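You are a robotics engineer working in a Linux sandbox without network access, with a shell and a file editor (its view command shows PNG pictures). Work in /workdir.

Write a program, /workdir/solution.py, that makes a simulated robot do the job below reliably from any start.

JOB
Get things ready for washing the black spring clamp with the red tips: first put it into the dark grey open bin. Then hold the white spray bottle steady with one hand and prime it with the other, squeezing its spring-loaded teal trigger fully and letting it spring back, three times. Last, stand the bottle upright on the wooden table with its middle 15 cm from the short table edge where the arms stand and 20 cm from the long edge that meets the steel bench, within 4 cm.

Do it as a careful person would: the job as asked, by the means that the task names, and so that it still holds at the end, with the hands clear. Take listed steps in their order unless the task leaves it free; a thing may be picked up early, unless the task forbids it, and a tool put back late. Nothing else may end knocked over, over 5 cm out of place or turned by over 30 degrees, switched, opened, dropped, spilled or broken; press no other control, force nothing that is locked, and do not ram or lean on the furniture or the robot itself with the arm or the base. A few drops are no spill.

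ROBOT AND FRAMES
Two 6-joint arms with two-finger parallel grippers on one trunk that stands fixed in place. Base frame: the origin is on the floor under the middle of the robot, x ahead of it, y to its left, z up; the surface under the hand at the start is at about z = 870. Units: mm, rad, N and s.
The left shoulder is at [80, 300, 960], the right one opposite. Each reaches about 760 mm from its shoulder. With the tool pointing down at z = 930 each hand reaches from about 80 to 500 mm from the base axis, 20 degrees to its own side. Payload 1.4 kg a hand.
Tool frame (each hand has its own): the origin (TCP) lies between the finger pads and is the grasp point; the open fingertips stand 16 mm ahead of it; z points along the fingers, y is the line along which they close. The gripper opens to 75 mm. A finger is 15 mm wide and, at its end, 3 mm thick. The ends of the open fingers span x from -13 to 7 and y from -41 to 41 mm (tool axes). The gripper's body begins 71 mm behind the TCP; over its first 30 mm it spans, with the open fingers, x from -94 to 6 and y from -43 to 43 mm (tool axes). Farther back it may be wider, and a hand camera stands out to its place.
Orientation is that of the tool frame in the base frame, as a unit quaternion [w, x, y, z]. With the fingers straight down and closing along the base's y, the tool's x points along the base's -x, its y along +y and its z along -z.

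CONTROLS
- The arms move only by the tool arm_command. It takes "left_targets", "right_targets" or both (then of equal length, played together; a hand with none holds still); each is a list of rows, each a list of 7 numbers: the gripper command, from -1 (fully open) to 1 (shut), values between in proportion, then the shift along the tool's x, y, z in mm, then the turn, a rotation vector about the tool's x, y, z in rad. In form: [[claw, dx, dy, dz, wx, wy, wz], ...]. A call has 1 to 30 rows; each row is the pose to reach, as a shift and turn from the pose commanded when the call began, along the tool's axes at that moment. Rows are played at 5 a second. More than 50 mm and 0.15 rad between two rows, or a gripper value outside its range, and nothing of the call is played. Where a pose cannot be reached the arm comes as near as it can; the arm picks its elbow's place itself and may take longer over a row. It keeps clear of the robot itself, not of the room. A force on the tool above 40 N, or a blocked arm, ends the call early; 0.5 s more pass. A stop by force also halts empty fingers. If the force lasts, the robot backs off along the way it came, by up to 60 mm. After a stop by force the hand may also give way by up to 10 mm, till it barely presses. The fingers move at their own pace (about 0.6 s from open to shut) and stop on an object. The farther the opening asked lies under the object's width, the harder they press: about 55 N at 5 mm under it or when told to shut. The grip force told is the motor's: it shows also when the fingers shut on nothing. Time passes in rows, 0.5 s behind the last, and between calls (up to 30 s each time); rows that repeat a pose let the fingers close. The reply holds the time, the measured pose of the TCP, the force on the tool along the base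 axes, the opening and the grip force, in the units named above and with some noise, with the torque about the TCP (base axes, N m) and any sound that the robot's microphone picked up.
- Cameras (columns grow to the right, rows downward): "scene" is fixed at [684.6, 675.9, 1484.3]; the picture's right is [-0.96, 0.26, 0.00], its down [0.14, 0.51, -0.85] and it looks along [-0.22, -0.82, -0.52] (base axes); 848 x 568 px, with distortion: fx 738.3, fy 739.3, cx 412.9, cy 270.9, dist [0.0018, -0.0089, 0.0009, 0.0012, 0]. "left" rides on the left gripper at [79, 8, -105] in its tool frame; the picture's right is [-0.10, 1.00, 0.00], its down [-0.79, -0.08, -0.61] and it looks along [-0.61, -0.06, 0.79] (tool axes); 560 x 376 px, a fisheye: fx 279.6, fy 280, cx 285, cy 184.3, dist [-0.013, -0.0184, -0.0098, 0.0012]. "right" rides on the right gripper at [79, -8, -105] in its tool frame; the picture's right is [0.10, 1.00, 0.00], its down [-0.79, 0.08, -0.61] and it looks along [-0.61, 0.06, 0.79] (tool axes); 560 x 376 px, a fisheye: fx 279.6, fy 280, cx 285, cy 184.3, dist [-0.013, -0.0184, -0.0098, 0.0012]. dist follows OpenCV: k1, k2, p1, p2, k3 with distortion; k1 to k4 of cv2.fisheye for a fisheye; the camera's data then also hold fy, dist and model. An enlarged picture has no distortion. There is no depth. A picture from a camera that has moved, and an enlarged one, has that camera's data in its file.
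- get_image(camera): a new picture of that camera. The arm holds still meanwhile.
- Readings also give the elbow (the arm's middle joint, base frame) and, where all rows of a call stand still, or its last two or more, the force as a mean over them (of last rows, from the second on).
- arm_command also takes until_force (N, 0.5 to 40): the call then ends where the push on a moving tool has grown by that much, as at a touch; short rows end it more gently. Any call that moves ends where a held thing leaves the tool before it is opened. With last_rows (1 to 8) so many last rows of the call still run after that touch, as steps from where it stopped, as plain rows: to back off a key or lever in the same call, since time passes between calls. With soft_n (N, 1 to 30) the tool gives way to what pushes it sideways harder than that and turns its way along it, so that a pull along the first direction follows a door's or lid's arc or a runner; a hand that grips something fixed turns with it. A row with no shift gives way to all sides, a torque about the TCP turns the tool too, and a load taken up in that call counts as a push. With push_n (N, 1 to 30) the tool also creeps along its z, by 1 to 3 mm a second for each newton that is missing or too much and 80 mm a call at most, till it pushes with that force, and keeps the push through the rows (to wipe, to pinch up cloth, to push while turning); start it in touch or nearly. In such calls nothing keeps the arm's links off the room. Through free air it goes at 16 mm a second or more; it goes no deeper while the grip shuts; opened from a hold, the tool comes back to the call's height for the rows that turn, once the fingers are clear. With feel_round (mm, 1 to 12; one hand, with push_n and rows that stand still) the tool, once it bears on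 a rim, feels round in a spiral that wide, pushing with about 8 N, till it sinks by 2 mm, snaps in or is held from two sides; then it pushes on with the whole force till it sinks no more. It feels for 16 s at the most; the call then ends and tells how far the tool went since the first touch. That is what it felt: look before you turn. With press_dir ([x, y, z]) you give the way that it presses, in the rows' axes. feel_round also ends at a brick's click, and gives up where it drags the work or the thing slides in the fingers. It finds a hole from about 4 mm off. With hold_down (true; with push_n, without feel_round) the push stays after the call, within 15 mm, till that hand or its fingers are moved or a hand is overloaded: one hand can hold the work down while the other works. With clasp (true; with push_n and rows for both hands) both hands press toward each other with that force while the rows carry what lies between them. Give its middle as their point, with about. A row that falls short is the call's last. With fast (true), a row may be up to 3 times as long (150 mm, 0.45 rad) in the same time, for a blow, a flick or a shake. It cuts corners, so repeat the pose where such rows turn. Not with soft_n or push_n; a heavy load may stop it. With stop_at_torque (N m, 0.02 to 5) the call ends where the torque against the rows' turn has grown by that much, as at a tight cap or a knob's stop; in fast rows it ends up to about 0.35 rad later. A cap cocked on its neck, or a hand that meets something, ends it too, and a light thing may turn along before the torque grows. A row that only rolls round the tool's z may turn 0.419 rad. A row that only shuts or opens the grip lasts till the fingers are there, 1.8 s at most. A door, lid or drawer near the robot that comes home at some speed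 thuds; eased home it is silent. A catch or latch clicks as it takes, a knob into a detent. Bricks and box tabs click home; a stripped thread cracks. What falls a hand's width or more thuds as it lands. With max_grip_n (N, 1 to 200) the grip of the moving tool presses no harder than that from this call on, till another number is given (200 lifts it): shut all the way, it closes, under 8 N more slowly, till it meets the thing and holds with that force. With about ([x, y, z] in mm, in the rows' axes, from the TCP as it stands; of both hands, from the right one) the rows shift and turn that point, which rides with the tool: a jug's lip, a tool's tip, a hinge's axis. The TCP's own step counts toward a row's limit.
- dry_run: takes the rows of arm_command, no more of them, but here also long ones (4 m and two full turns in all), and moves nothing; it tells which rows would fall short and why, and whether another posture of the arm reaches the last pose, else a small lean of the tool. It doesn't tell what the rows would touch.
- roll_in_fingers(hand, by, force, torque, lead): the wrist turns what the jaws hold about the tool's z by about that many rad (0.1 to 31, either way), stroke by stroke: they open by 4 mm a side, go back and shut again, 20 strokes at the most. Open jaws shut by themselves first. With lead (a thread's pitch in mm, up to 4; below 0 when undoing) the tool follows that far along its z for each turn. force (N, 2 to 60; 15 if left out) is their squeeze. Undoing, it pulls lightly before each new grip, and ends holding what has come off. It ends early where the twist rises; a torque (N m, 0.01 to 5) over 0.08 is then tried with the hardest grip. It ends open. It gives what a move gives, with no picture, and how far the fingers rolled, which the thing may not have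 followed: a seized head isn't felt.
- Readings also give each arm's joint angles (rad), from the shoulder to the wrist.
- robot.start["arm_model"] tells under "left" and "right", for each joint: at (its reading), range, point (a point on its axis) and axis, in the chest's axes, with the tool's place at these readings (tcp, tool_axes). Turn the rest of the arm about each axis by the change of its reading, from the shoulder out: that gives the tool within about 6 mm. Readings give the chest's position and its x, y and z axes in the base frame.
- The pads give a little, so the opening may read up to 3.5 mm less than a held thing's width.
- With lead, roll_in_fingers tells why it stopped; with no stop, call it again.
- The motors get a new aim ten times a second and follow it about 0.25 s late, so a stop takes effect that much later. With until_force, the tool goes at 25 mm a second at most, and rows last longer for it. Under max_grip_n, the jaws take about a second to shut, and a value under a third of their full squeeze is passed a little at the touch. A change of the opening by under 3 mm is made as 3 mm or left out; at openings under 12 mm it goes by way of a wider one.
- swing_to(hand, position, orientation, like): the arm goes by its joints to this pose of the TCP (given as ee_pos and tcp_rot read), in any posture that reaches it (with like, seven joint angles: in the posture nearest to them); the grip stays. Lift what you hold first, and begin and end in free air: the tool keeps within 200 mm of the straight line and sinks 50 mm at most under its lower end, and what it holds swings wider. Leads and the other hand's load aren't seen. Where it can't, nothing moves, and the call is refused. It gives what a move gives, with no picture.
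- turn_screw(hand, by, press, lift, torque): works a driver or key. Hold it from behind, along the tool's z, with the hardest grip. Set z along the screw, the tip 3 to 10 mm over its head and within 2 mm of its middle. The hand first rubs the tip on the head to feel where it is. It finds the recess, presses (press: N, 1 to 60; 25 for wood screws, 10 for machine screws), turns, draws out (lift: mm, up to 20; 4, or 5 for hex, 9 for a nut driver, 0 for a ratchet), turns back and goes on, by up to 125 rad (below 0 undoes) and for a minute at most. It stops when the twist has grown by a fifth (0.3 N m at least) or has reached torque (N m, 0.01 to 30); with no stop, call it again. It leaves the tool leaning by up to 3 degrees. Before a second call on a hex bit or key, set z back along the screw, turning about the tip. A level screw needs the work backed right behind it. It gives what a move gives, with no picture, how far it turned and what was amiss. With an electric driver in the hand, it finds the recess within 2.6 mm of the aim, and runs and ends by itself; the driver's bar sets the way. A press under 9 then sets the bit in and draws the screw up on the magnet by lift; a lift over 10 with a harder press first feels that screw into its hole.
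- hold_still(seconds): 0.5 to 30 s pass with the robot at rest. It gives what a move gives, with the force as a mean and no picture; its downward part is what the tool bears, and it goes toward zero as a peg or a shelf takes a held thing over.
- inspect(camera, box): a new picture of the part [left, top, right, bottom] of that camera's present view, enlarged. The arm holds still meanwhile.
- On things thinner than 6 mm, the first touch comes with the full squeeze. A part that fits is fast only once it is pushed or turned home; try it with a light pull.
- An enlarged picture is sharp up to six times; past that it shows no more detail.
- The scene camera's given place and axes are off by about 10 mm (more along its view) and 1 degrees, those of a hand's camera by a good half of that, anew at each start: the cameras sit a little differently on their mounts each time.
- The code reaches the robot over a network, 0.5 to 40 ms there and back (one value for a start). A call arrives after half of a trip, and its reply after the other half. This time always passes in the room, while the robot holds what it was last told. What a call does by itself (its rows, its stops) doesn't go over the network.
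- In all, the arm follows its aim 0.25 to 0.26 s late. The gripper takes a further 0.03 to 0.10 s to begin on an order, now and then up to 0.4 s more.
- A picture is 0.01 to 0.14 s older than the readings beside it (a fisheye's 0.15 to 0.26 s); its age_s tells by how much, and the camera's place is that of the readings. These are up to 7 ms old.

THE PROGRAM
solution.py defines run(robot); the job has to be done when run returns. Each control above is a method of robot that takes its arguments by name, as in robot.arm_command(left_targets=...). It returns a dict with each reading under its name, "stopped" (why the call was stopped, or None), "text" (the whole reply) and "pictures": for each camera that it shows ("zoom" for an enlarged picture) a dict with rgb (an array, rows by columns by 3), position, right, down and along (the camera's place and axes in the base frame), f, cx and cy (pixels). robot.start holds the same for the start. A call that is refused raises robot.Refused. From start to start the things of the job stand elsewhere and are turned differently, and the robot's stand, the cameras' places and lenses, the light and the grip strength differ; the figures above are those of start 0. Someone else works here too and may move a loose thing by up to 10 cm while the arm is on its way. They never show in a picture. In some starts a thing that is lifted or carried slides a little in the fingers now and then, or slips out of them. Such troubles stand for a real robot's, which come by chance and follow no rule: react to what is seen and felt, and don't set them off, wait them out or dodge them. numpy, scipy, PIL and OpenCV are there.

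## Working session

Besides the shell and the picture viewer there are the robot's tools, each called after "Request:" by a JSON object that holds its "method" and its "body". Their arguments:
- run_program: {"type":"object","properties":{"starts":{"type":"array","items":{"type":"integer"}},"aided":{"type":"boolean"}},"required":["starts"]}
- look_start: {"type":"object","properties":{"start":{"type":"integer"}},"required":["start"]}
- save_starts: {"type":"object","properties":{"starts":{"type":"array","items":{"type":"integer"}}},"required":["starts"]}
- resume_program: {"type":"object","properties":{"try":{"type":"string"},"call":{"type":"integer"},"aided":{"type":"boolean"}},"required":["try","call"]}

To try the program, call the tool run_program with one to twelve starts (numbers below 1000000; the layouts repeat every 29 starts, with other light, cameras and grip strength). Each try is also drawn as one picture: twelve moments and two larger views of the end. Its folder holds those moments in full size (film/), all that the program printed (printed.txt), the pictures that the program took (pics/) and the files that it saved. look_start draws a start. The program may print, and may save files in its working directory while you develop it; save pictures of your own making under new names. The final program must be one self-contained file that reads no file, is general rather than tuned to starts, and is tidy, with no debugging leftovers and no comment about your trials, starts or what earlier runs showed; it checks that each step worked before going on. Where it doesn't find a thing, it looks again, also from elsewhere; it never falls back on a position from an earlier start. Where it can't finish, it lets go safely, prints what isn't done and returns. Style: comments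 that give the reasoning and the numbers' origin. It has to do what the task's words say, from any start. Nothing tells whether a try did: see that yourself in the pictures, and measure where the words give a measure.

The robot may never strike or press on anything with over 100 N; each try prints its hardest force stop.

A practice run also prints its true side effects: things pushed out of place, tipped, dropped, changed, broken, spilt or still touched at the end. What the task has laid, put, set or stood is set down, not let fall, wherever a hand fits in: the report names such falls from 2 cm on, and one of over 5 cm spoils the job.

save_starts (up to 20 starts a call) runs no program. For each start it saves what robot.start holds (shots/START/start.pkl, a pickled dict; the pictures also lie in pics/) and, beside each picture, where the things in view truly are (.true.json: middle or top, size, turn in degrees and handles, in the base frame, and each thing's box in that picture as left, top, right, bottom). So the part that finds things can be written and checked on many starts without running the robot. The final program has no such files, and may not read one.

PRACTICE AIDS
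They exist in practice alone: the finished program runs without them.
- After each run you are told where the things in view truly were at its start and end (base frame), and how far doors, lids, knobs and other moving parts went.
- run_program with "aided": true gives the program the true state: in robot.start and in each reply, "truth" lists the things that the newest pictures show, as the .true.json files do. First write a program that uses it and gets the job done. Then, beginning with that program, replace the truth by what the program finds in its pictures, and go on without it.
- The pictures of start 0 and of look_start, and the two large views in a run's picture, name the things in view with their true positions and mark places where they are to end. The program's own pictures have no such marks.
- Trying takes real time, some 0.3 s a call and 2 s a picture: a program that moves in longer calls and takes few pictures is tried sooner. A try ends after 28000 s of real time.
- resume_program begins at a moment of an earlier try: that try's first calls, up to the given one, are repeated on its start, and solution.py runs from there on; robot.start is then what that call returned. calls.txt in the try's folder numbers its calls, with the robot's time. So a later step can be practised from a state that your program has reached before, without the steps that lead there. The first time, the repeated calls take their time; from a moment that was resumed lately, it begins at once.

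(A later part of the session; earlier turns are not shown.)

```bash
cd /workdir; cat dev/src/00_head* dev/src/10_kin* dev/src/20_shapes* dev/src/25_models* dev/src/27_hand*
```

```text
from collections import namedtuple
from functools import cached_property, lru_cache

import cv2
import numpy as np
from scipy.ndimage import distance_transform_edt
from scipy.spatial import ConvexHull
from scipy.spatial.transform import Rotation

UP = np.array([0.0, 0.0, 1.0])
TABLE_Z = 870.0  # the job gives the height of the work surface


class Failed(Exception):
    """A step has not worked."""


# ---------------------------------------------------------------- poses
# A pose is a 4x4 matrix; functions marked "batch" take any leading dimensions.

def pose(rotation, position):
    """Batch: poses from rotation matrices and positions."""
    rotation, position = np.asarray(rotation, float), np.asarray(position, float)
    out = np.zeros(np.broadcast_shapes(rotation.shape[:-2], position.shape[:-1]) + (4, 4))
    out[..., :3, :3], out[..., :3, 3], out[..., 3, 3] = rotation, position, 1.0
    return out


def turn(axis, angle):
    """Batch: rotation matrices about x, y or z (axis 0, 1, 2)."""
    angle = np.asarray(angle, float)
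    i, j = (axis + 1) % 3, (axis + 2) % 3
    out = np.zeros(angle.shape + (3, 3))
    out[..., axis, axis] = 1.0
    out[..., i, i] = out[..., j, j] = np.cos(angle)
    out[..., j, i], out[..., i, j] = np.sin(angle), -np.sin(angle)
    return out


def shift(x=0.0, y=0.0, z=0.0):
    return pose(np.eye(3), [x, y, z])


def on_table(x, y, yaw):
    """Pose of a thing that stands on the table."""
    return pose(turn(2, yaw), [x, y, TABLE_Z])


def inverse(T):
    back = np.swapaxes(T[..., :3, :3], -1, -2)
    return pose(back, -(back @ T[..., :3, 3:])[..., 0])


def apply(T, points):
    """Batch in T: points (n, 3) given in the frame T, expressed in its parent."""
    points = np.asarray(points, float)
    if points.ndim == 1:
        return T[..., :3, :3] @ points + T[..., :3, 3]
    return points @ np.swapaxes(T[..., :3, :3], -1, -2) + T[..., None, :3, 3]


def rotvec(R):
    return Rotation.from_matrix(R).as_rotvec()


def from_rotvec(v):
    return Rotation.from_rotvec(v).as_matrix()


def yaw_of(T):
    return np.arctan2(T[1, 0], T[0, 0])


def wrap(angle, period=2 * np.pi):
    return (angle + period / 2) % period - period / 2


def gap(A, B):
    """Distance (mm) and angle (rad) between two poses."""
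    return (np.linalg.norm(A[:3, 3] - B[:3, 3]), np.linalg.norm(rotvec(A[:3, :3].T @ B[:3, :3])))


def blend(A, B, share):
    """Poses part of the way from A to B, on a straight line."""
    share = np.asarray(share, float)[..., None]
    R = A[:3, :3] @ from_rotvec(share * rotvec(A[:3, :3].T @ B[:3, :3]))
    return pose(R, A[:3, 3] + share * (B[:3, 3] - A[:3, 3]))


def ease(share):
    """From 0 to 1, starting and stopping gently."""
    share = np.clip(share, 0, 1)
    return share ** 2 * (3 - 2 * share)


def aimed(heading, dip, roll=0.0):
    """Batch: tool orientation whose fingers point along a compass heading, dipped below the
    horizontal. With roll 0 the jaws close horizontally and the camera hangs underneath."""
    return turn(2, heading) @ turn(1, np.pi / 2 + np.asarray(dip, float)) @ turn(2, roll)


# ---------------------------------------------------------------- arm kinematics
# Link lengths: robot.start["arm_model"] turned back to zero readings. The arm is a turntable, three
# parallel pitch joints, and a yaw and a roll joint whose axes meet in the wrist point.
UPPER_ARM = 264.0
FOREARM = np.hypot(60.0, 245.0)
FOREARM_KINK = np.arctan2(60.0, 245.0)  # elbow reading at which the arm is straight
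WRIST_LINK = 74.0
WRIST_IN_TOOL = np.array([-44.0, 0.0, -166.3])
SHOULDER_AHEAD = 20.0


class Kinematics:
    """Closed-form kinematics. Joints: turntable, shoulder, elbow, pitch, yaw, roll, each counted
    positive about the base's +z, +y, +y, +y, +x, +z when the arm points straight up."""

    def __init__(self, start, side):
        model = start["arm_model"][side]
        self.root = np.array(model["point"][0]) * [1, 1, 0] + start["chest position"]
        mirror = np.sign(model["axis"][0][2])
        self.sign = np.array([mirror, 1, 1, 1, mirror, mirror])
        ends = np.array([self.from_readings(r) for r in np.array(model["range"]).T])
        self.low, self.high = ends.min(0), ends.max(0)
        self.low[2] = FOREARM_KINK

    def from_readings(self, readings):
        return (np.asarray(readings)[[0, 1, 3, 4, 5, 6]] - [0, 0, 0, 0, np.pi / 2, 0]) * self.sign

    def links(self, q):
        """Batch: frames of the upper arm, forearm, wrist link and tool."""
        plane = turn(2, q[..., 0])
        shoulder = self.root + SHOULDER_AHEAD * plane[..., 0]
        upper = plane @ turn(1, q[..., 1])
        elbow = shoulder + UPPER_ARM * upper[..., 2]
        fore = upper @ turn(1, q[..., 2] - FOREARM_KINK)
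        pitch = elbow + FOREARM * fore[..., 2]
        link = fore @ turn(1, q[..., 3] + FOREARM_KINK)
        wrist = pitch + WRIST_LINK * link[..., 2]
        tool = link @ turn(0, q[..., 4]) @ turn(2, q[..., 5])
        return (pose(upper, shoulder), pose(fore, elbow), pose(link, wrist),
                pose(tool, wrist - tool @ WRIST_IN_TOOL))

    def forward(self, q):
        return self.links(np.asarray(q, float))[3]

    def solve(self, T):
        """Batch: elbow-up joints for tool poses, and the room left (mm) to full stretch or to the
        nearest joint stop, where one degree counts as 2 mm. Negative room: out of reach."""
        R = T[..., :3, :3]
        w = apply(T, WRIST_IN_TOOL) - self.root
        base = np.arctan2(w[..., 1], w[..., 0])
        M = turn(2, -base) @ R
        pitch = np.arctan2(M[..., 0, 2], M[..., 2, 2])
        pitch = np.where(pitch < -1.0, pitch + 2 * np.pi, pitch)
        yaw = -np.arcsin(np.clip(M[..., 1, 2], -1, 1))
        roll = np.arctan2(M[..., 1, 0], M[..., 1, 1])
        r = np.hypot(w[..., 0], w[..., 1]) - SHOULDER_AHEAD - WRIST_LINK * np.sin(pitch)
        h = w[..., 2] - WRIST_LINK * np.cos(pitch)
        span = np.hypot(r, h)
        bend = np.arccos(np.clip((span ** 2 - UPPER_ARM ** 2 - FOREARM ** 2) / (2 * UPPER_ARM * FOREARM), -1, 1))
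        lift = np.arctan2(r, h) - np.arctan2(FOREARM * np.sin(bend), UPPER_ARM + FOREARM * np.cos(bend))
        elbow = bend + FOREARM_KINK
        q = np.stack([base, lift, elbow, pitch - lift - elbow, yaw, roll], -1)
        stops = np.minimum(q - self.low, self.high - q)
        stops[..., 2] = self.high[2] - elbow
        return q, np.minimum(UPPER_ARM + FOREARM - span, 2 * np.degrees(stops.min(-1)))


# ---------------------------------------------------------------- shapes

class Shape:
    """A union of convex parts, each given as (colour, corner points)."""

    def __init__(self, parts):
        self.colours = np.array([colour for colour, _ in parts])
        self.corners = [np.asarray(points, float) for _, points in parts]
        planes, edges, owners = [], [], []
        for index, points in enumerate(self.corners):
            hull = ConvexHull(points)
            faces = hull.equations
            planes.append(np.unique(faces.round(5), axis=0))
            for i, (triangle, neighbours) in enumerate(zip(hull.simplices, hull.neighbors)):
                for k, j in enumerate(neighbours):
                    if i < j and faces[i, :3] @ faces[j, :3] < 0.99999:
                        edges.append(np.r_[points[np.delete(triangle, k)].ravel(), faces[i], faces[j]])
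                        owners.append(index)
        self.first = np.cumsum([0] + [len(p) for p in planes[:-1]])
        self.planes, self.edges, self.owners = np.vstack(planes), np.array(edges), np.array(owners)
        points = np.vstack(self.corners)
        self.middle = (points.min(0) + points.max(0)) / 2
        self.radius = np.linalg.norm(points - self.middle, axis=1).max()

    def outline(self, T, eye, spacing):
        """Points on each part's silhouette as seen from eye, their outward normals and colours."""
        e = apply(inverse(T), eye)
        rim = (self.edges[:, 6:10] @ np.r_[e, 1] > 0) != (self.edges[:, 10:] @ np.r_[e, 1] > 0)
        edges = self.edges[rim]
        a, b = edges[:, :3], edges[:, 3:6]
        normals = np.cross(b - a, (a - e) / np.linalg.norm(a - e, axis=1, keepdims=True))
        lengths = np.linalg.norm(normals, axis=1) + 1e-9
        normals *= (np.sign(np.sum(normals * (edges[:, 6:9] + edges[:, 10:13]), 1)) / lengths)[:, None]
        ends = np.cumsum(lengths)
        at = np.arange(spacing / 2, lengths.sum(), spacing)
        i = np.searchsorted(ends, at)
        points = b[i] - (b - a)[i] * ((ends[i] - at) / lengths[i])[:, None]
        return apply(T, points), normals[i] @ T[:3, :3].T, self.colours[self.owners[rim][i]]

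    def cast(self, T, eye, points):
        """First hit of the rays from eye through points: range (1 at the point, inf for a miss), colour."""
        back = inverse(T)
        e = apply(back, eye)
        slope = (apply(back, points) - e) @ self.planes[:, :3].T
        slope[slope == 0] = 1e-12
        t = -(self.planes @ np.r_[e, 1]) / slope
        enter = np.maximum.reduceat(np.where(slope < 0, t, -np.inf), self.first, axis=1)
        leave = np.minimum.reduceat(np.where(slope > 0, t, np.inf), self.first, axis=1)
        hits = np.where((enter < leave) & (enter > 0), enter, np.inf)
        return hits.min(1), self.colours[hits.argmin(1)]

    @cached_property
    def cloud(self):
        """Points on the surface, one to a cell of 6 mm. Corners go first, then edges, then faces."""
        points = self.corners + [np.linspace(e[:3], e[3:6], int(np.linalg.norm(e[3:6] - e[:3]) / 3) + 2) for e in self.edges]
        for corners in self.corners:
            for triangle in corners[ConvexHull(corners).simplices]:
                n = int(np.ptp(triangle, axis=0).max() / 4) + 1
                shares = np.array([(i, j, n - i - j) for i in range(n + 1) for j in range(n + 1 - i)]) / n
                points.append(shares @ triangle)
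        points = np.vstack(points)
        return points[np.unique(np.floor(points / 6), axis=0, return_index=True)[1]]

    def distance(self, T, points, cap):
        """Lower bound of the signed distance from points (..., 3) to the shape, at most cap."""
        out = np.full(points.shape[:-1], float(cap))
        near = np.sum((points - apply(T, self.middle)) ** 2, -1) < (self.radius + cap) ** 2
        if near.any():
            heights = apply(inverse(T), points[near]) @ self.planes[:, :3].T + self.planes[:, 3]
            out[near] = np.minimum(np.maximum.reduceat(heights, self.first, axis=1).min(1), cap)
        return out


def box(xs, ys, zs):
    return np.array([(x, y, z) for x in xs for y in ys for z in zs], float)


def plate(outline_xy, zs):
    return np.array([(x, y, z) for x, y in outline_xy for z in zs], float)


def slab(outline_xz, half_width):
    return np.array([(x, y, z) for x, z in outline_xz for y in (-half_width, half_width)], float)


def loft(rings, sides=16):
    """Rounded sections (z, half length, half width, superellipse exponent)."""
    angle = (np.arange(sides) + 0.5) * 2 * np.pi / sides
    c, s = np.cos(angle), np.sin(angle)
    return np.vstack([np.c_[a * np.sign(c) * abs(c) ** (2 / n), b * np.sign(s) * abs(s) ** (2 / n),
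                            np.full(sides, z)] for z, a, b, n in rings])


def cylinder(radius, z0, z1):
    return loft([(z0, radius, radius, 2), (z1, radius, radius, 2)])


def open_box(colour, a, b, height, wall):
    walls = [box((s * a, s * (a - wall)), (-b, b), (0, height)) for s in (-1, 1)]
    walls += [box((-a, a), (s * b, s * (b - wall)), (0, height)) for s in (-1, 1)]
    return Shape([(colour, points) for points in walls + [box((-a, a), (-b, b), (0, wall))]])


# The things' measures (mm) are taken from enlarged pictures. Each has its origin on the table.
BIN_HALF, BIN_HEIGHT, BIN_WALL = (74.6, 69.7), 79.0, 3.0
BIN = open_box("dark", *BIN_HALF, BIN_HEIGHT, BIN_WALL)
TUB = open_box("red", 34.7, 44.6, 49.0, 2.5)
BLOCK = Shape([("dark", slab([(-45, 0), (44.6, 0), (38.6, 35), (11, 59), (-20, 54.5)], 24.2))])

# The clamp's y runs from the handles through the pivot (origin) to the red tips.
CLAMP = Shape([(colour, plate([(s * x, y) for x, y in outline], zs)) for s in (-1, 1) for colour, outline, zs in (
    ("dark", ((34, -58.8), (25, -61.5), (0, -4), (0, 1), (12, 1)), (0.3, 16.5)),
    ("dark", ((12, 1), (0, 1), (2, 4), (11.3, 28), (20, 26.2)), (0.3, 16.5)),
    ("dark", ((20, 26.2), (11.3, 28), (6, 44), (5, 54), (12.4, 51)), (0.3, 16.5)),
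    ("red", ((0.7, 44), (6.8, 44), (7.7, 60.4), (0.7, 60.4)), (0.3, 17)))])
# The fingers find no way in between its handles, so they treat it as one solid wedge whose long
# sides taper by this angle.
CLAMP_WEDGE, CLAMP_TAPER = Shape([("dark", np.vstack(CLAMP.corners))]), 0.16

# The bottle's z is the neck's axis and its x points the way it sprays.
COLLAR_RADIUS, TRIGGER_FRONT, HEAD_HALF_WIDTH = 16.3, 47.0, 11.2
BOTTLE = Shape([
    ("white", loft([(0, 47.3, 26, 2.6), (7, 52.6, 29.7, 2.6), (90, 52.6, 29.7, 2.6), (110, 50.9, 27.7, 2.6),
                    (125, 43.5, 26.4, 2.3), (180, 15.1, 15.1, 2)], 24)),
    ("white", cylinder(13.9, 178, 209)),
    ("teal", cylinder(COLLAR_RADIUS, 208.5, 227)),
    ("teal", cylinder(12, 226, 240)),
    ("white", slab([(-30, 237), (12, 240), (44.3, 250), (44.3, 267), (40, 270.7), (-22.5, 267), (-31, 260)], HEAD_HALF_WIDTH)),
    ("white", slab([(-39.2, 230), (-34, 227), (-17, 237), (-22, 262), (-31.5, 259)], HEAD_HALF_WIDTH)),
    ("teal", box((44.5, 57.7), (-7.4, 7.4), (253, 268))),
    ("teal", slab([(32, 246), (39, 248), (TRIGGER_FRONT, 221), (39.6, 223)], 6.3)),
    ("teal", slab([(TRIGGER_FRONT, 221), (39.6, 223), (38.9, 201.7), (43.4, 201.7)], 6.3))])


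# ---------------------------------------------------------------- the robot's own shape
# Tool frame; from the job's figures and from pictures of the hand.
FULL_OPENING = 75.0
# Sections of one finger: z, the edge on the camera's side (x), the slanting edge (x), and the inner
# and outer face (y beyond half the opening).
FINGER = np.array([(16, 4.2, 2, 0, 3.2), (13, 4.4, -3.2, 0, 4.2), (4, 5, -13.2, 0, 5.4), (-6, 5.7, -22.8, 0.6, 6.2),
                   (-20, 6.6, -35, 1.5, 9.2), (-32, 7.4, -46.5, 2.4, 13.6), (-44, 8.2, -62, 3.2, 17.4),
                   (-54, 8.9, -84, 3.9, 20.8), (-62, 9, -94, 4.5, 23.3), (-72, 9, -94, 4.5, 24.5)])


def finger_parts(width, cuts, blade=None):
    """Both fingers, cut at the given sections into convex parts. blade: thickness of the slanting edge."""
    def section(row, side):
        z, near, far, inner, outer = row
        back = outer if blade is None else inner + blade
        return [(x, side * (width / 2 + y), z) for x, y in ((near, inner), (near, outer), (far, inner), (far, back))]

    return [np.vstack([section(row, side) for row in FINGER[a:b + 1]])
            for side in (-1, 1) for a, b in zip(cuts, cuts[1:])]


PALM = [box((-94, 8), (-43, 43), (-96, -66)), box((-94, -70), (-16, 16), (-122, -96)),
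        cylinder(30, -195, -94) + [-44, 0, 0]]
# The camera is a cube of about 22 mm that stands on edge at the end of a stalk.
CAMERA = [box((-20, 80), (-9, 9), (-123, -108)),
          box(*[(-12, 12), (-17, 17), (-12, 12)]) @ turn(1, -0.66).T + [86, 0, -115]]


@lru_cache(64)
def hand_shape(width, margin, with_camera=True):
    """The hand as convex parts, grown by a margin (mm)."""
    parts = finger_parts(width, (0, 3, 6, 9)) + PALM + (CAMERA if with_camera else [])
    grow = box(*[(-margin, margin)] * 3)
    return Shape([("robot", (points[:, None] + grow).reshape(-1, 3)) for points in parts])


# Upper arm, forearm and wrist link in the frames of Kinematics.links, with about 10 mm to spare.
LINKS = (Shape([("robot", box((-50, 50), (-50, 50), (-70, UPPER_ARM + 50)))]),
         Shape([("robot", box((-95, 50), (-55, 55), (-45, 110))), ("robot", box((-70, 42), (-45, 45), (110, FOREARM + 40)))]),
         Shape([("robot", box((-104, 42), (-45, 45), (-85, 45)))]))
```

```bash
cd /workdir; cat dev/src/30_view* dev/src/35_world* dev/src/36_table* dev/src/37_mount*
```

```text
# ---------------------------------------------------------------- pictures

def ramp(value, zero, one):
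    return np.clip((value - zero) / (one - zero), 0, 1).astype(np.float32)


def camera_pose(picture):
    """The camera's pose as the robot tells it: x right, y down, z along the view."""
    axes = np.column_stack([picture["right"], picture["down"], picture["along"]])
    return pose(Rotation.from_matrix(axes).as_matrix(), picture["position"])


def lookup(image, pixels):
    """Bilinear samples of an image at pixels (n, m, 2); 0 outside."""
    pixels = np.clip(pixels, -9, 9999).astype(np.float32)
    return cv2.remap(image, pixels[..., 0], pixels[..., 1], cv2.INTER_LINEAR)


class View:
    """A picture from a camera that rides on a body whose pose is being estimated."""

    def __init__(self, picture, carrier, mount, wood=None):
        """wood: the table's colour in this camera's earlier pictures, for when too little of it shows."""
        self.picture, self.carrier, self.mount, self.wood = picture, carrier, mount, wood
        self.rgb = cv2.GaussianBlur(picture["rgb"].astype(np.float32), (0, 0), 0.7)
        self.f = picture["f"]
        self.maps = self.colour_maps()

    @property
    def camera(self):
        return self.carrier.T @ self.mount

    @property
    def eye(self):
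        return self.camera[:3, 3]

    def project(self, points, camera=None):
        """Pixels of base-frame points, and whether they lie within the picture."""
        camera = self.camera if camera is None else camera
        p = self.picture
        x, y, z = np.moveaxis((points - camera[:3, 3]) @ camera[:3, :3], -1, 0)
        if p.get("model") == "fisheye":
            r = np.hypot(x, y) + 1e-9
            angle = np.arctan2(r, z)
            valid = angle < 1.0  # the lens's image circle
            scale = angle * np.polyval([*p["dist"][::-1], 1], angle ** 2) / r
            x, y = x * scale, y * scale
        else:
            valid = z > 1
            x, y = x / np.maximum(z, 1), y / np.maximum(z, 1)
            if p.get("dist") is not None:
                k1, k2, p1, p2, k3 = p["dist"]
                r2 = np.minimum(x * x + y * y, 1.5)
                scale = 1 + r2 * (k1 + r2 * (k2 + r2 * k3))
                x, y = (x * scale + 2 * p1 * x * y + p2 * (r2 + 2 * x * x),
                        y * scale + p1 * (r2 + 2 * y * y) + 2 * p2 * x * y)
        u, v = p["f"] * x + p["cx"], p.get("fy", p["f"]) * y + p["cy"]
        rows, columns = self.rgb.shape[:2]
        return np.stack([u, v], -1), valid & (u > 1) & (v > 1) & (u < columns - 2) & (v < rows - 2)

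    def colour_maps(self):
        """How much each pixel looks like each colour, 0 to 1. Light and colour cast vary, so darkness
        and paleness are judged against the table top in the same picture."""
        r, g, b = np.moveaxis(self.rgb, -1, 0)
        warmth, redness = (r - b) / (r + b + 10), (r - g) / (r + g + 10)
        grid = box(np.arange(480, 900, 8), np.arange(-400, 500, 8), [TABLE_Z])
        pixels, seen = self.project(grid)
        rows, columns = pixels[seen, 1].astype(int), pixels[seen, 0].astype(int)
        woody = ((warmth > 0.1) & (redness > 0) & (redness < 0.24) & (r > 60))[rows, columns]
        if woody.sum() > (30 if self.wood is None else 600):
            self.wood = np.median(self.rgb[rows[woody], columns[woody]], axis=0)
        wood = (160.0, 130.0, 100.0) if self.wood is None else self.wood
        bright = g / wood[1]
        tan = (r / wood[0] - 0.6 * b / wood[2]) / 0.4  # 1 on the table, 0.6 in its shadows, 0.2 on grey
        pale = (r / wood[0] - b / wood[2]) / (r / wood[0] + b / wood[2] + 0.05)  # 0 on the table
        red = ramp(redness, 0.25, 0.42)
        teal = ramp(-redness, 0.06, 0.22) * ramp(abs(g - b) / (g + b + 10), 0.25, 0.15)
        return {"red": red, "teal": teal,
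                "dark": ramp(tan, 0.52, 0.26) * ramp(bright, 0.75, 0.55) * (1 - red) * (1 - teal),
                "white": ramp(pale, -0.07, -0.15) * ramp(bright, 0.5, 0.7) * (1 - teal),
                "wood": ramp(pale, -0.16, -0.09) * ramp(bright, 0.4, 0.6) * (1 - red)}

    def read(self, colours, pixels):
        """Each row of pixels (n, m, 2), looked up in the map of its own colour."""
        out = np.zeros(pixels.shape[:2], np.float32)
        for colour in set(colours):
            out[colours == colour] = lookup(self.maps[colour], pixels[colours == colour])
        return out

    def edges(self, points, normals, colours, reach):
        """Look up to reach pixels either way along each normal for the place where the colour ends.
        Gives the offset (mm), the step's height (0: none found) and the size of a pixel (mm)."""
        pixel = np.linalg.norm(points - self.eye, axis=1) / self.f
        steps = np.arange(-reach - 3, reach + 4)
        pixels, seen = self.project(points[:, None] + (pixel[:, None] * steps)[..., None] * normals[:, None])
        profile = self.read(colours, pixels)
        n = 2 * reach + 1
        drop = sum(profile[:, k:k + n] - profile[:, 6 - k:6 - k + n] for k in range(3)) / 3
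        drop *= seen[:, :n] & seen[:, 6:]
        best = np.argmax(drop * (1 - 0.4 * (steps[3:-3] / (reach + 1)) ** 2), axis=1)
        row = np.arange(len(points))
        # The colour maps' thresholds would bias the place: take the middle of the raw change instead.
        change = np.linalg.norm(np.diff(lookup(self.rgb, pixels), axis=1), axis=2) ** 2
        window = best[:, None] + np.arange(1, 5)
        weight = change[row[:, None], window] + 1e-6
        place = np.sum(weight * (steps[window] + 0.5), 1) / weight.sum(1)
        return place * pixel, np.where(drop[row, best] > 0.3, drop[row, best], 0), pixel


# ---------------------------------------------------------------- what stands where

def spread(mm, degrees):
    """Covariance of a pose from its sigmas along and about the base's x, y, z."""
    return np.diag(np.r_[np.broadcast_to(mm, 3), np.radians(np.broadcast_to(degrees, 3))] ** 2)


STANDING = spread((30, 30, 0.2), (0.1, 0.1, 15))


class Body:
    def __init__(self, T, shape=None):
        self.T, self.shape = T, shape


class World:
    """Poses of the things, the scene camera and the hands, with their joint covariance.

    No camera's pose is told well enough to work by (the hands' are several degrees off), but the things'
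    shapes are known and they stand on a level table. So each picture is used to fit the camera and the
    things to each other: the models' outlines are pulled onto the colour edges, as in a Kalman filter."""

    def __init__(self):
        self.bodies, self.cov = {}, np.zeros((0, 0))
        self.screens = []  # the robot's parts, which hide things: (shape, body, pose on that body)

    def __getitem__(self, name):
        return self.bodies[name].T

    def __contains__(self, name):
        return name in self.bodies

    def slot(self, name):
        return 6 * list(self.bodies).index(name) + np.arange(6)

    def forget(self, name):
        if name in self:
            keep = np.setdiff1d(np.arange(len(self.cov)), self.slot(name))
            self.cov = self.cov[np.ix_(keep, keep)]
            del self.bodies[name]

    def put(self, name, body, cov):
        self.forget(name)
        self.bodies[name] = body
        self.cov = np.pad(self.cov, (0, 6))
        self.cov[-6:, -6:] = cov

    def loosen(self, name, cov):
        self.cov[np.ix_(self.slot(name), self.slot(name))] += cov

    def things(self):
        return [name for name, body in self.bodies.items() if body.shape is not None]

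    def snapshot(self):
        return {name: (body, body.T) for name, body in self.bodies.items()}, self.cov.copy()

    def restore(self, snapshot):
        self.bodies, self.cov = {name: body for name, (body, _) in snapshot[0].items()}, snapshot[1].copy()
        for body, T in snapshot[0].values():
            body.T = T

    def first_hit(self, eye, points, solids):
        """Range and colour of what the rays meet first. Any ray through the robot is unreadable."""
        depth, colour = np.full(len(points), np.inf), np.full(len(points), "", "U5")
        rays = points - eye
        rays /= np.linalg.norm(rays, axis=1, keepdims=True)
        for shape, T in solids:
            near = np.flatnonzero(np.linalg.norm(np.cross(rays, apply(T, shape.middle) - eye), axis=1) < shape.radius)
            if len(near):
                d, c = shape.cast(T, eye, points[near])
                d[np.isfinite(d) & (c == "robot")] = 0
                closer = d < depth[near]
                depth[near[closer]], colour[near[closer]] = d[closer], c[closer]
        return depth, colour

    def solids(self):
        things = [(self.bodies[name].shape, self[name]) for name in self.things()]
        return things + [(shape, body.T @ T) for shape, body, T in self.screens]

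    def contour(self, view, name):
        """The part of a thing's outline that should show as a colour edge in this view."""
        body, eye = self.bodies[name], view.eye
        pixel = np.linalg.norm(apply(body.T, body.shape.middle) - eye) / view.f
        points, normals, colours = body.shape.outline(body.T, eye, np.clip(2 * pixel, 2.0, 5.0))
        seen = view.project(points)[1]
        points, normals, colours = points[seen], normals[seen], colours[seen]
        solids = self.solids()
        outside = self.first_hit(eye, points + 2.5 * normals, solids)[1]
        depth, inside = self.first_hit(eye, points - 0.5 * normals, solids)
        own = body.shape.cast(body.T, eye, points - 0.5 * normals)[0]
        keep = (inside == colours) & (own <= depth) & (outside != colours) & (outside != "robot")
        return points[keep], normals[keep], colours[keep]

    def fit(self, view, names, reaches=(8, 6, 4, 3, 3)):
        """Update all poses from the named things' edges in one picture."""
        prior = np.linalg.inv(self.cov)
        moved = np.zeros(len(prior))
        carrier = self.slot(next(n for n, b in self.bodies.items() if b is view.carrier))
        information = prior
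        for reach in reaches:
            rows = []
            for name in names:
                points, normals, colours = self.contour(view, name)
                if len(points) < 6:
                    continue
                offset, height, pixel = view.edges(points, normals, colours, reach)
                J = np.zeros((len(points), len(prior)))
                for slot, T, sign in ((self.slot(name), self[name], 1), (carrier, view.carrier.T, -1)):
                    J[:, slot] = sign * np.c_[normals, np.cross(points - T[:3, 3], normals)]
                # Neighbouring samples share their errors: a thing counts as 30 samples at the most.
                sigma = np.hypot(0.6 * pixel, 0.5)
                weight = height / sigma ** 2 * min(0.5, 30 / len(points))
                rows.append(np.c_[offset, weight, np.maximum(sigma, 0.3 * reach * pixel), J])
            if not rows:
                break
            rows = np.vstack(rows)
            offset, weight, scale, J = rows[:, 0], rows[:, 1], rows[:, 2], rows[:, 3:]
            step = np.zeros(len(prior))
            for widen in (2, 1, 1):
                w = weight / (1 + ((offset - J @ step) / (widen * scale)) ** 2) ** 1.5
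                information = prior + J.T @ (w[:, None] * J)
                step = np.linalg.solve(information, J.T @ (w * offset) - prior @ moved)
            moved += step
            for body, change in zip(self.bodies.values(), step.reshape(-1, 6)):
                body.T = pose(from_rotvec(change[3:]) @ body.T[:3, :3], body.T[:3, 3] + change[:3])
        self.cov = np.linalg.inv(information)

    def align(self, view, names, degrees):
        """Turn a hand's camera, by up to so many degrees, till the outlines of the named things lie
        roughly on their colours. This brings them within the reach of fit."""
        parts = [self.contour(view, name) for name in names]
        parts = [[column[::1 + len(part[0]) // 50] for column in part] for part in parts if len(part[0]) > 10]
        if not parts:
            return
        points, normals, colours = (np.concatenate(column) for column in zip(*parts))
        pixel = np.linalg.norm(points - view.eye, axis=1, keepdims=True) / view.f
        maps = {colour: cv2.GaussianBlur(view.maps[colour], (0, 0), 2.0) for colour in set(colours)}
        swings = np.radians(np.arange(-degrees, degrees + 0.1, 0.75))
        turns = box(swings, swings, np.radians(np.linspace(-degrees, degrees, 7)))
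        camera, score = view.camera, -0.1 * np.sum(turns ** 2, 1) / np.radians(degrees) ** 2 * len(points) * 0.3
        for sign in (1, -1):
            local = apply(inverse(camera), points - sign * 4 * pixel * normals) @ from_rotvec(turns)
            pixels, seen = view.project(local, np.eye(4))
            for colour in maps:
                score += sign * np.sum((lookup(maps[colour], pixels[:, colours == colour]) - 0.5) * seen[:, colours == colour], 1)
        view.carrier.T = camera @ pose(from_rotvec(turns[score.argmax()]), (0, 0, 0)) @ inverse(view.mount)

    def support(self, view, name):
        """Share of a thing's visible outline that lies on a matching edge, and that outline's length in
        samples. The colours count alike, so that the small red or teal parts have their say."""
        points, normals, colours = self.contour(view, name)
        if len(points) < 6:
            return 0.0, len(points)
        offset, height, pixel = view.edges(points, normals, colours, 4)
        good = (height > 0) & (abs(offset) < np.maximum(1.5 * pixel, 2.0))
        # The same colour on both sides, as of the bottle before a white wall, says little either way.
        across = points[:, None] + np.multiply.outer(pixel, (-3, 3))[..., None] * normals[:, None]
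        say = np.where(~good & (view.read(colours, view.project(across)[0]).min(1) > 0.5), 0.3, 1)
        groups = [colours == colour for colour in set(colours)]
        shares = [good[g].sum() / say[g].sum() for g in groups]
        return np.average(shares, weights=[min(say[g].sum(), 15) for g in groups]), len(points)

    def search(self, view, shape, key, period, area):
        """Likely poses of a shape standing in area (x0, x1, y0, y1), best first: a grid over place and
        turn, scored by the right colour just inside the outline and not just outside it. key is a point
        of the shape and its colour, to skip hopeless places; period is the turn that leaves it alike."""
        eye, found = view.eye, []
        rows, columns = view.rgb.shape[:2]
        # Where other things or the robot cover the picture, there is no evidence either way.
        covered = np.zeros((rows, columns), np.uint8)
        for other, T in self.solids():
            for corners in other.corners:
                pixels, seen = view.project(apply(T, corners))
                if seen.any() and np.all(abs(pixels) < 4000):
                    cv2.fillConvexPoly(covered, cv2.convexHull(pixels.astype(np.int32)), 1)
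        free = 1 - cv2.dilate(covered, np.ones((3, 3), np.uint8)).astype(np.float32)
        pixel = np.linalg.norm(np.array([area[0], (area[2] + area[3]) / 2, TABLE_Z]) - eye) / view.f
        maps = {c: cv2.GaussianBlur((view.maps[c] - 0.5) * free, (0, 0), 1.5 / pixel) for c in set(shape.colours)}
        tile, step = 120.0, 6.0
        offsets = box(*[np.arange(step / 2 - tile / 2, tile / 2, step)] * 2, [0])
        for centre in box(np.arange(area[0] + tile / 2, area[1] + tile / 2, tile),
                          np.arange(area[2] + tile / 2, area[3] + tile / 2, tile), [TABLE_Z]):
            for yaw in np.arange(0, period - 0.01, np.radians(9)):
                T = pose(turn(2, yaw), centre)
                pixels, seen = view.project(apply(T, key[0]) + offsets)
                likely = offsets[seen & (lookup(maps[key[1]], pixels[None])[0] > -0.2)]
                if not len(likely):
                    continue
                points, normals, colours = shape.outline(T, eye, shape.radius / 10)
                depth, outside = shape.cast(T, eye, points + 4 * normals)
                rim = np.isinf(depth) | (outside != colours)
                rim &= shape.cast(T, eye, points - 0.5 * normals)[1] == colours
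                scores, weights = [], []
                for colour in set(colours[rim]):
                    X, N = points[rim & (colours == colour)], normals[rim & (colours == colour)]
                    inner, outer = (lookup(maps[colour], view.project(likely[:, None] + X + d * N)[0]) for d in (-3.5, 4))
                    # A wrong colour inside refutes a pose; the same colour outside may be a neighbour.
                    scores.append(np.mean(inner + np.minimum(inner, 0) - outer, 1))
                    weights.append(min(len(X), 12))
                if scores:
                    score = np.average(scores, axis=0, weights=weights)
                    found.append((score.max(), pose(T[:3, :3], centre + likely[score.argmax()])))
        distinct = []
        for score, T in sorted(found, key=lambda pair: -pair[0]):
            if score > 0.15 and all(gap(T, U)[0] > 15 or abs(wrap(yaw_of(T) - yaw_of(U), period)) > 0.4 for U in distinct):
                distinct.append(T)
                if len(distinct) == 4:
                    break
        return distinct

    def crowded(self, name):
        """Whether a thing's pose puts it into another thing, which means that it was mistaken."""
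        corners = np.vstack(self.bodies[name].shape.corners)
        core = apply(self[name], 0.7 * corners + 0.3 * corners.mean(0))
        return any(Shape([("", np.vstack(self.bodies[other].shape.corners))]).distance(self[other], core, 5).min() < -4
                   for other in self.things() if other != name and {name, other} != {"clamp", "bin"})

    def adopt(self, view, name, shape, candidates, cov=STANDING):
        """Fit each candidate pose and keep the best, if its outline is really there."""
        self.forget(name)
        before, best, best_score = self.snapshot(), None, 0.0
        for T in candidates:
            self.put(name, Body(T, shape), cov)
            self.fit(view, [name], (8, 6, 6, 4, 3, 3))
            share, count = self.support(view, name)
            if share > 0.5 and count >= 20 and share * count ** 0.3 > best_score and not self.crowded(name):
                best, best_score = self.snapshot(), share * count ** 0.3
            self.restore(before)
        if best:
            self.restore(best)
        return best is not None


# How each thing is looked for: shape, a telltale point with its colour, and its turn of symmetry.
# In this order the big and plain things come first and explain what they hide of the others.
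THINGS = {"bottle": (BOTTLE, ((0, 0, 216), "teal"), 2 * np.pi),
          "bin": (BIN, ((0, 0, 40), "dark"), np.pi),
          "tub": (TUB, ((0, 0, 25), "red"), np.pi),
          "block1": (BLOCK, ((0, 0, 30), "dark"), 2 * np.pi),
          "block2": (BLOCK, ((0, 0, 30), "dark"), 2 * np.pi),
          "clamp": (CLAMP, ((0, 53, 14), "red"), 2 * np.pi)}
WORK_AREA = (440, 920, -480, 480)  # all that the arms can get near



def table_corner(world, view):
    """Pose of the table's corner between the short edge and the bench edge (x and y point onto the table)
    in a picture from above it, and how clear the fainter of the two edges is, 0 to 1."""
    cell, thickness, found = 2.0, 18.0, []
    xs, ys = np.arange(340, 900, cell), np.arange(-640, 60, cell)

    def mean(image, axis, first, last):
        """Mean of the cells from first to last mm further along an axis."""
        steps = np.arange(round(first / cell), round(last / cell) + 1)
        return np.mean([np.roll(image, -step, axis) for step in steps], axis=0)

    for yaw in np.radians(np.arange(-4, 4.1, 1)):  # the robot stands about square to the table
        grid = box(xs, ys, [TABLE_Z]) @ turn(2, yaw).T
        pixels, seen = view.project(grid)
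        seen[seen] = np.isinf(world.first_hit(view.eye, grid[seen], world.solids())[0])
        pixels, seen = pixels.reshape(len(xs), -1, 2), seen.reshape(len(xs), -1)
        light, wood = np.log(lookup(view.rgb[..., 1], pixels) + 10), lookup(view.maps["wood"], pixels) * seen
        drops = [ramp(mean(light, axis, 2, 4) - mean(light, axis, -4, -2), 0.04, 0.5) * (mean(seen, axis, -6, 6) == 1)
                 for axis in (0, 1)]
        # At the short edge it gets darker twice: onto the board's side, and under the board.
        height = view.eye[2] - TABLE_Z
        lower = np.round((xs - (xs - view.eye[0]) * thickness / (height + thickness) - xs[0]) / cell).astype(int)
        short = mean(wood, 0, 4, 60) * (drops[0] + drops[0][np.maximum(lower, 0)]) / 2
        # Beyond the bench edge no wood follows, as it does beyond the slots in the top.
        long = mean(wood, 1, 4, 30) * mean(seen - wood, 1, -60, -10) * drops[1]
        short, long = mean(short, 1, 0, 240), mean(long, 0, 0, 240)
        i, j = np.unravel_index(np.argmax((short + long)[:-130, :-130]), short.shape - np.array(130))
        found.append((short[i, j] + long[i, j], min(short[i, j], long[i, j]), pose(turn(2, yaw), grid[i * len(ys) + j])))
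    _, clarity, corner = max(found, key=lambda entry: entry[0])
    return corner, clarity


def red_in_bin(world, view):
    """Whether something red shows through the bin's opening. The clamp's tips are 15 by 16 mm."""
    cell = 1.5
    opening = box(*[np.arange(BIN_WALL + 3 - half, half - BIN_WALL - 3, cell) for half in BIN_HALF], [BIN_HEIGHT])
    pixels, seen = view.project(apply(world["bin"], opening))
    return np.sum((lookup(view.maps["red"], pixels[None])[0] > 0.5) & seen) * cell ** 2 > 30


def true_mount(picture, mount):
    """Where a hand's camera really sits, from the open fingers' outline in its picture, and the share of
    that outline which was found. The told place is off by about 5 mm, too much for the trigger."""
    camera = Body(mount)
    view = View(picture, camera, np.eye(4))
    fingers = Shape([("robot", part) for part in finger_parts(FULL_OPENING, range(len(FINGER)), blade=3)])
    # The fingers' own grey, from spots that lie on them wherever the camera sits.
    spots = [(x, side * y, z) for side in (-1, 1) for x, y, z in ((3, 52, -45), (3, 50, -35), (3, 54, -50), (0, 45, -30))]
    grey = np.median(lookup(view.rgb, view.project(np.array(spots, float))[0][None])[0], axis=0)
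    r, g, b = np.moveaxis(view.rgb, -1, 0)
    warmer = (r - b) / (r + b + 10) - (grey[0] - grey[2]) / (grey[0] + grey[2] + 10)
    view.maps["robot"] = ramp(g / grey[1], 2.1, 1.4) * ramp(warmer, 0.24, 0.12)
    prior, moved = np.linalg.inv(spread((5, 3.5, 5), 0.5)), np.zeros(6)
    for reach in (26, 22, 18, 14, 10, 8, 6, 4, 3, 3):
        points, normals, colours = fingers.outline(np.eye(4), view.eye, 1.5)
        keep = np.isinf(fingers.cast(np.eye(4), view.eye, points + 1.2 * normals)[0])
        keep &= np.where(points[:, 0] > -10, points[:, 2] > -60, points[:, 2] > -30)  # the rest is hidden
        points, normals = points[keep], normals[keep]
        offset, height, _ = view.edges(points, normals, colours[keep], reach)
        J = -np.c_[normals, np.cross(points - view.eye, normals)]
        weight = 0.6 * height / (1 + (offset / max(0.5, 0.16 * reach)) ** 2) ** 1.5
        step = np.linalg.solve(prior + J.T @ (weight[:, None] * J), J.T @ (weight * offset) - prior @ moved)
        moved += step
        camera.T = pose(from_rotvec(step[3:]) @ camera.T[:3, :3], camera.T[:3, 3] + step[:3])
    return camera.T, np.mean((height > 0) & (abs(offset) < 0.7))
```

```bash
cd /workdir; cat dev/src/40_arm* dev/src/42_hand* dev/src/45_room* dev/src/50_sight*
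```

```text
# ---------------------------------------------------------------- moving an arm
# From the readings: friction stops a joint this far short of its command, the arm's own weight leaves the
# shoulder a little low, and a load bends each joint like a spring of this stiffness (N mm per rad).
JOINT_LAG = np.radians([0.25, 0.75, 0.35, 0.4, 0.35, 0.35])
JOINT_SAG = np.radians([0.0, 0.15, 0.0, 0.0, 0.0, 0.0])
STIFFNESS = 1000 * np.array([80.0, 80.0, 85.0, 12.5, 12.0, 20.0])
MOST_ROWS = 30


class Arm:
    """One arm, in terms of its own readings. Rows are relative to the commanded pose, which no reply
    tells, so that is tracked here, as joint angles (aim)."""

    def __init__(self, robot, side):
        self.robot, self.side, self.kin = robot, side, Kinematics(robot.start, side)
        self.claw = -1.0
        self.weight = 0.0  # N, of what hangs in the jaws
        self.note(robot.start)
        self.aim = self.q.copy()

    def note(self, reply):
        w, x, y, z = reply[self.side + "_tcp_rot"]
        self.read = pose(Rotation.from_quat([x, y, z, w]).as_matrix(), reply[self.side + "_ee_pos"])
        self.q = self.kin.solve(self.read)[0]  # steadier than the joints' own readings
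        self.width = reply[self.side + "_width"]

    def send(self, aims, **options):
        """Play joint commands, one per row. Gives the last reply."""
        for first in range(0, len(aims), MOST_ROWS):
            part = aims[first:first + MOST_ROWS]
            steps = inverse(self.kin.forward(self.aim)) @ self.kin.forward(part)
            rows = np.c_[np.full(len(part), self.claw), steps[:, :3, 3], rotvec(steps[:, :3, :3])]
            try:
                reply = self.robot.arm_command(**{self.side + "_targets": rows.tolist()}, **options)
            except self.robot.Refused as refusal:
                raise Failed(f"a move was refused: {refusal}")
            self.note(reply)
            if reply["stopped"]:
                self.aim = self.q.copy()  # after a stop the robot takes its command back to where the tool is
                raise Failed(reply["stopped"])
            self.aim = part[-1].copy()
        return reply

    def sag(self, q, weight):
        """Batch: how far the joints give under a weight at the fingers."""
        heights = self.kin.forward(q[..., None, :] + 1e-3 * np.eye(7, 6))[..., 2, 3]
        levers = (heights[..., :6] - heights[..., 6:]) / 1e-3
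        return JOINT_SAG - np.asarray(weight)[..., None] * levers / STIFFNESS

    def aims_for(self, wanted, weight):
        """The commands that take the joints from where they are through the wanted angles, leading each by
        its lag and its sag."""
        wanted = np.vstack([self.q, wanted])
        aims = wanted - self.sag(wanted, weight)
        leads = [np.clip(self.aim - aims[0], -JOINT_LAG, JOINT_LAG)]
        for change in np.diff(wanted, axis=0):
            leads.append(np.clip(leads[-1] + 8 * change, -JOINT_LAG, JOINT_LAG))
        aims += leads
        # What else lies between command and joint fades out on the way. A joint that has no way to go
        # keeps its command, and so stays where it is.
        fading = 1 - np.linspace(0, 1, len(wanted))[:, None] * (np.ptp(wanted, axis=0) > 1e-4)
        return (aims + (self.aim - aims[0]) * fading)[1:]

    def follow(self, path, pace):
        """Go along a dense joint path at up to pace mm a row, easing in and out."""
        path = np.vstack([self.q, path])
        poses = self.kin.forward(path)
        moves = inverse(poses[:-1]) @ poses[1:]
        # 300 mm a radian keeps the turn per row under the limit of 0.15 rad at any pace used here.
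        lengths = np.maximum(np.linalg.norm(moves[:, :3, 3], axis=1), 300 * np.linalg.norm(rotvec(moves[:, :3, :3]), axis=1))
        along = np.r_[0, np.cumsum(lengths + 1e-6)]
        time = np.linspace(0, 1, int(1.4 * along[-1] / pace) + 4)[1:]
        at = along[-1] * (0.2 * time + 0.8 * ease(time))
        aims = self.aims_for(np.column_stack([np.interp(at, along, joint) for joint in path.T]), self.weight)
        self.send(np.vstack([aims, aims[-1], aims[-1]]))

    def nudge(self, target, tolerance):
        """One correction toward a pose close by, with as few joints as will do, since each joint
        that moves adds its own stick-slip. False if none is needed."""
        def miss(q):
            moves = inverse(target) @ self.kin.forward(q)
            # 100 mm a radian: about what a turn does to the ends of the hand.
            return np.concatenate([moves[..., :3, 3], 100 * rotvec(moves[..., :3, :3])], -1)

        error = miss(self.q)
        if np.linalg.norm(error) < tolerance:
            return False
        J = (miss(self.q + 1e-3 * np.eye(6)) - error).T / 1e-3
        best = None
        for joints in np.indices([2] * 6).reshape(6, -1).T:
            A = J * joints
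            step = -np.linalg.solve(A.T @ A + 15 ** 2 * np.eye(6), A.T @ error)
            # Stick-slip leaves a joint about 0.15 degrees from where it was sent.
            cost = np.sum((error + A @ step) ** 2) + np.sum((A * np.radians(0.15)) ** 2)
            if best is None or cost < best[0]:
                best = cost, step
        step = best[1]
        if not np.any(abs(step) > 1e-4):
            return False
        self.follow([self.q + step], pace=8)
        return True

    def grip(self, opening, force=None):
        """Set the opening (mm); with a force (N), the jaws stop on what they meet and hold with it."""
        self.claw = 1 - 2 * opening / FULL_OPENING
        # Under a force limit the jaws take about a second.
        return self.send(np.tile(self.aim, (7 if force else 3, 1)), max_grip_n=force or 200)


class Hand(Arm):
    """An arm and its camera, in terms of where the fingers truly are. That differs from the readings by
    some millimetres and degrees, is measured with each picture and changes little between nearby poses."""

    def __init__(self, robot, side):
        super().__init__(robot, side)
        picture = robot.start["pictures"][side]
        told = inverse(self.read) @ camera_pose(picture)
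        mount, found = true_mount(picture, told)
        self.mount = mount if found > 0.6 else told
        self.error = np.eye(4)
        self.load = None  # the shape that it carries through the air, and that shape's pose in the tool frame

    @property
    def T(self):
        return self.read @ self.error

    def poses(self, q):
        return self.kin.forward(q) @ self.error

    def solve(self, T):
        return self.kin.solve(T @ inverse(self.error))

    def joints(self, T):
        q, room = self.solve(T)
        if np.min(room) < 0:
            raise Failed(f"the {self.side} arm cannot reach that far")
        return q

    def raised(self, q, height):
        """Batch: the joints with the tool lifted by the shoulder alone. That is always within reach and
        leaves the other joints at rest, so it is the most exact move that this arm has."""
        lever = np.linalg.norm(self.kin.forward(q)[..., :2, 3] - self.kin.root[:2], axis=-1) - SHOULDER_AHEAD
        return q - (height / lever)[..., None] * np.eye(6)[1]

    def above(self, T, height):
        return self.poses(self.raised(self.joints(T), height))

    def swing(self, q, pace=20.0):
        """Go straight in joint space."""
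        self.follow(np.linspace(self.q, q, 20)[1:], pace)

    def glide(self, T, pace=12.0):
        """Go in a straight line."""
        self.follow(self.joints(blend(self.T, T, np.linspace(0, 1, 20)[1:])), pace)

    def lower(self, T):
        """From above a pose, line up the other joints while still in free air, then come down by the shoulder.
        Gives how far above the pose the hand has stayed."""
        q = self.joints(T)
        self.settle(self.poses(np.r_[q[0], self.q[1], q[2:]]))
        self.swing(np.r_[self.q[0], q[1], self.q[2:]], 8)
        return self.T[2, 3] - T[2, 3]

    def hop(self, T, weight, height):
        """Lift a heavy thing by so many mm, carry it straight to the pose and set it down. The command has
        to run some 8 cm above the hand for that, and a call that ends so is taken for a blocked arm. So it
        is all one call: 7 rows to take the weight, 14 on the way, 8 to give the weight back, 1 at rest."""
        rows = np.arange(MOST_ROWS + 1)
        borne = ease(rows / 7) - ease((rows - 21) / 8)
        way = self.joints(blend(self.T, T, ease((rows - 7) / 14)))
        self.send(self.aims_for(self.raised(way, height * borne)[1:], weight * borne))

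    def settle(self, T, tolerance=3.0):
        """Take out what the joints' friction has left of the way to a pose."""
        for _ in range(3):
            if not self.nudge(T @ inverse(self.error), tolerance):
                break

    def parts(self, margin, with_camera=True):
        """The hand and its load as (shape, pose in the tool frame)."""
        shape = hand_shape(round(self.width), margin, with_camera)
        return [(shape, np.eye(4))] + ([self.load] if self.load else [])


# ---------------------------------------------------------------- keeping clear
FAR = 40.0  # clearances are not told apart beyond this


class Field:
    """Signed distance to a union of convex parts, up to FAR, looked up in a 2 mm grid."""

    def __init__(self, parts):
        corners = np.vstack(parts)
        self.origin = corners.min(0) - FAR - 2
        axes = [np.arange(a, b + FAR + 4, 2.0) for a, b in zip(self.origin, corners.max(0))]
        solid = np.zeros([len(axis) for axis in axes], bool)
        for part in parts:
            ranges = [np.flatnonzero((axis > a - 1) & (axis < b + 1)) for axis, a, b in zip(axes, part.min(0), part.max(0))]
            cells = np.stack(np.meshgrid(*[axis[r] for axis, r in zip(axes, ranges)], indexing="ij"), -1)
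            planes = np.unique(ConvexHull(part).equations.round(5), axis=0)
            solid[np.ix_(*ranges)] |= np.max(cells @ planes[:, :3].T + planes[:, 3], -1) < 0.8
        distance = distance_transform_edt(~solid) - distance_transform_edt(solid)
        self.grid = np.minimum(2 * distance, FAR).astype(np.float32)

    def __call__(self, x, y, z):
        cells = [np.clip((v - o) * 0.5 + 0.5, 0, n - 1).astype(np.intp)
                 for v, o, n in zip((x, y, z), self.origin.tolist(), self.grid.shape)]
        return self.grid[tuple(cells)]


class HandRoom:
    """Distance from a hand to points."""

    def __init__(self):
        self.finger, self.body = Field(finger_parts(0, (0, 3, 6, 9))[3:]), Field(PALM + CAMERA)

    def __call__(self, T, width, points):
        """Batch in T (n, 4, 4): the least distance from the hand at that opening to the points."""
        out = np.full(len(T), FAR)
        for i in range(0, len(T), 200):
            part = T[i:i + 200]
            # Nothing of the hand is farther than 150 mm from this point of it.
            middles = apply(part, np.array([0.0, 0.0, -90.0]))
            near = np.all((points > middles.min(0) - 150 - FAR) & (points < middles.max(0) + 150 + FAR), axis=1)
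            if near.any():
                back = inverse(part).astype(np.float32)
                x, y, z = np.moveaxis(back[:, :3, :3] @ points[near].T.astype(np.float32) + back[:, :3, 3:], 1, 0)
                out[i:i + 200] = np.minimum(self.finger(x, abs(y) - float(width) / 2, z), self.body(x, y, z)).min(1)
        return out


def minimise(cost, ranges, tries=1500, earlier=None):
    """Random search that closes in on its best finds. cost takes one array per (low, high) range. It stays near
    an earlier answer unless another is clearly better. Gives the best values and their cost."""
    random = np.random.default_rng(0)
    low, high = np.array(ranges, float).T

    def total(x):
        return cost(*x.T) + (0 if earlier is None else 15 * np.linalg.norm((x - earlier) / (high - low), axis=1))

    x = random.uniform(low, high, (tries, len(low)))
    if earlier is not None:
        x[0] = earlier
    c = total(x)
    for width, count in zip(0.16 * 0.68 ** np.arange(8), (24, 20, 16, 12, 8, 6, 4, 3)):
        best = np.argsort(c)[:count]
        new = x[random.choice(best, 200)] + random.normal(0, width, (200, len(low))) * (high - low)
        new = np.clip(new, low, high)
        x, c = np.vstack([x[best], new]), np.r_[c[best], total(new)]
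    return x[c.argmin()], cost(*x[[c.argmin()]].T)[0]


def short_of(value, wanted):
    return np.maximum(wanted - value, 0)


# ---------------------------------------------------------------- looking

class Sight:
    """Keeps the world and the hands' errors up to date from pictures."""

    def __init__(self, robot, hands):
        self.robot, self.hands, self.world, self.wood = robot, hands, World(), {}
        self.world.put("scene", Body(camera_pose(robot.start["pictures"]["scene"])), spread(10, 1))

    def snap(self, camera, carrier, mount):
        view = View(self.robot.get_image(camera=camera)["pictures"][camera], carrier, mount, self.wood.get(camera))
        self.wood[camera] = view.wood
        return view

    def take(self, hand=None):
        """A new view from a hand or else from the scene camera."""
        world, name = self.world, hand.side if hand else "scene"
        if hand:
            world.put(name, Body(hand.T), spread(8, 3))
        world.screens = []
        for other in self.hands:
            if other is hand:
                world.screens += [(shape, world.bodies[name], T) for shape, T in hand.parts(2, with_camera=False)]
            else:
                world.screens += [(shape, Body(other.T), T) for shape, T in other.parts(6 if hand else 12)]
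                world.screens += [(shape, Body(T), np.eye(4)) for shape, T in zip(LINKS, other.kin.links(other.q))]
        return self.snap(name, world.bodies[name], hand.mount if hand else np.eye(4))

    def find(self, view, name):
        """Look for a thing: within 13 cm of its last place if it had one, as others move things by up to 10.
        If it does not show, it is still reckoned with where it was."""
        world, (shape, key, period) = self.world, THINGS[name]
        before, last = world.snapshot(), [world[name]] if name in world else []
        world.forget(name)
        areas = [np.repeat(T[:2, 3], 2) + [-180, 180, -180, 180] for T in last] + [WORK_AREA]
        for area in areas:
            if world.adopt(view, name, shape, last + world.search(view, shape, key, period, area)):
                return True
        world.restore(before)
        return False

    def look(self, hand=None, target=None):
        """Take a picture and fit the camera and the things to it. Gives the view and the things that it shows
        where they are now held to be."""
        world, view = self.world, self.take(hand)
        for name in world.things():
            # Anything may have been nudged. The target is to go by this picture more than by earlier ones.
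            mm, degrees = (5, 4) if name == target else (0.5, 0.3)
            world.loosen(name, spread((mm, mm, 0), (0, 0, degrees)))
        before, trusted = world.snapshot(), world.things()
        while True:
            if hand:
                world.align(view, trusted, 6)
            world.fit(view, trusted, (12, 9, 6, 4, 3, 3))
            shown = {name: world.support(view, name) for name in trusted}
            shown = {name: share for name, (share, count) in shown.items() if count >= 25}
            worst = min(shown, key=shown.get, default=None)
            if worst is None or shown[worst] > (0.6 if worst == target else 0.4):
                break
            # It has been moved, and must not pull the camera along.
            trusted.remove(worst)
            world.restore(before)
        # A look without a target is a survey: it also tries for the things that have not been seen yet.
        held = [other.load[0] for other in self.hands if other.load]
        missing = [name for name, (shape, _, _) in THINGS.items() if name not in shown and shape not in held
                   and (name == target or name not in trusted and (name in world or not target))]
        shown = set(shown) | {name for name in missing if self.find(view, name)}
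        if hand and shown:
            hand.error = inverse(hand.read) @ view.carrier.T
        return view, shown

    def look_at_load(self, hand):
        """Fit the pose of what a hand carries, which may have slid in the fingers. Gives the share of its
        outline that was found."""
        shape, held = hand.load
        world, fingers = World(), Body(hand.T)
        world.put("hand", fingers, spread(0.1, 0.05))
        world.put("load", Body(hand.T @ held, shape), spread(4, 5))
        world.screens = [(hand_shape(round(hand.width), 1, False), fingers, np.eye(4))]
        view = self.snap(hand.side, fingers, hand.mount)
        world.fit(view, ["load"], (20, 16, 12, 9, 6, 4, 3, 3))
        share, count = world.support(view, "load")
        if share > 0.5:
            hand.load = shape, inverse(fingers.T) @ world["load"]
        return share
```

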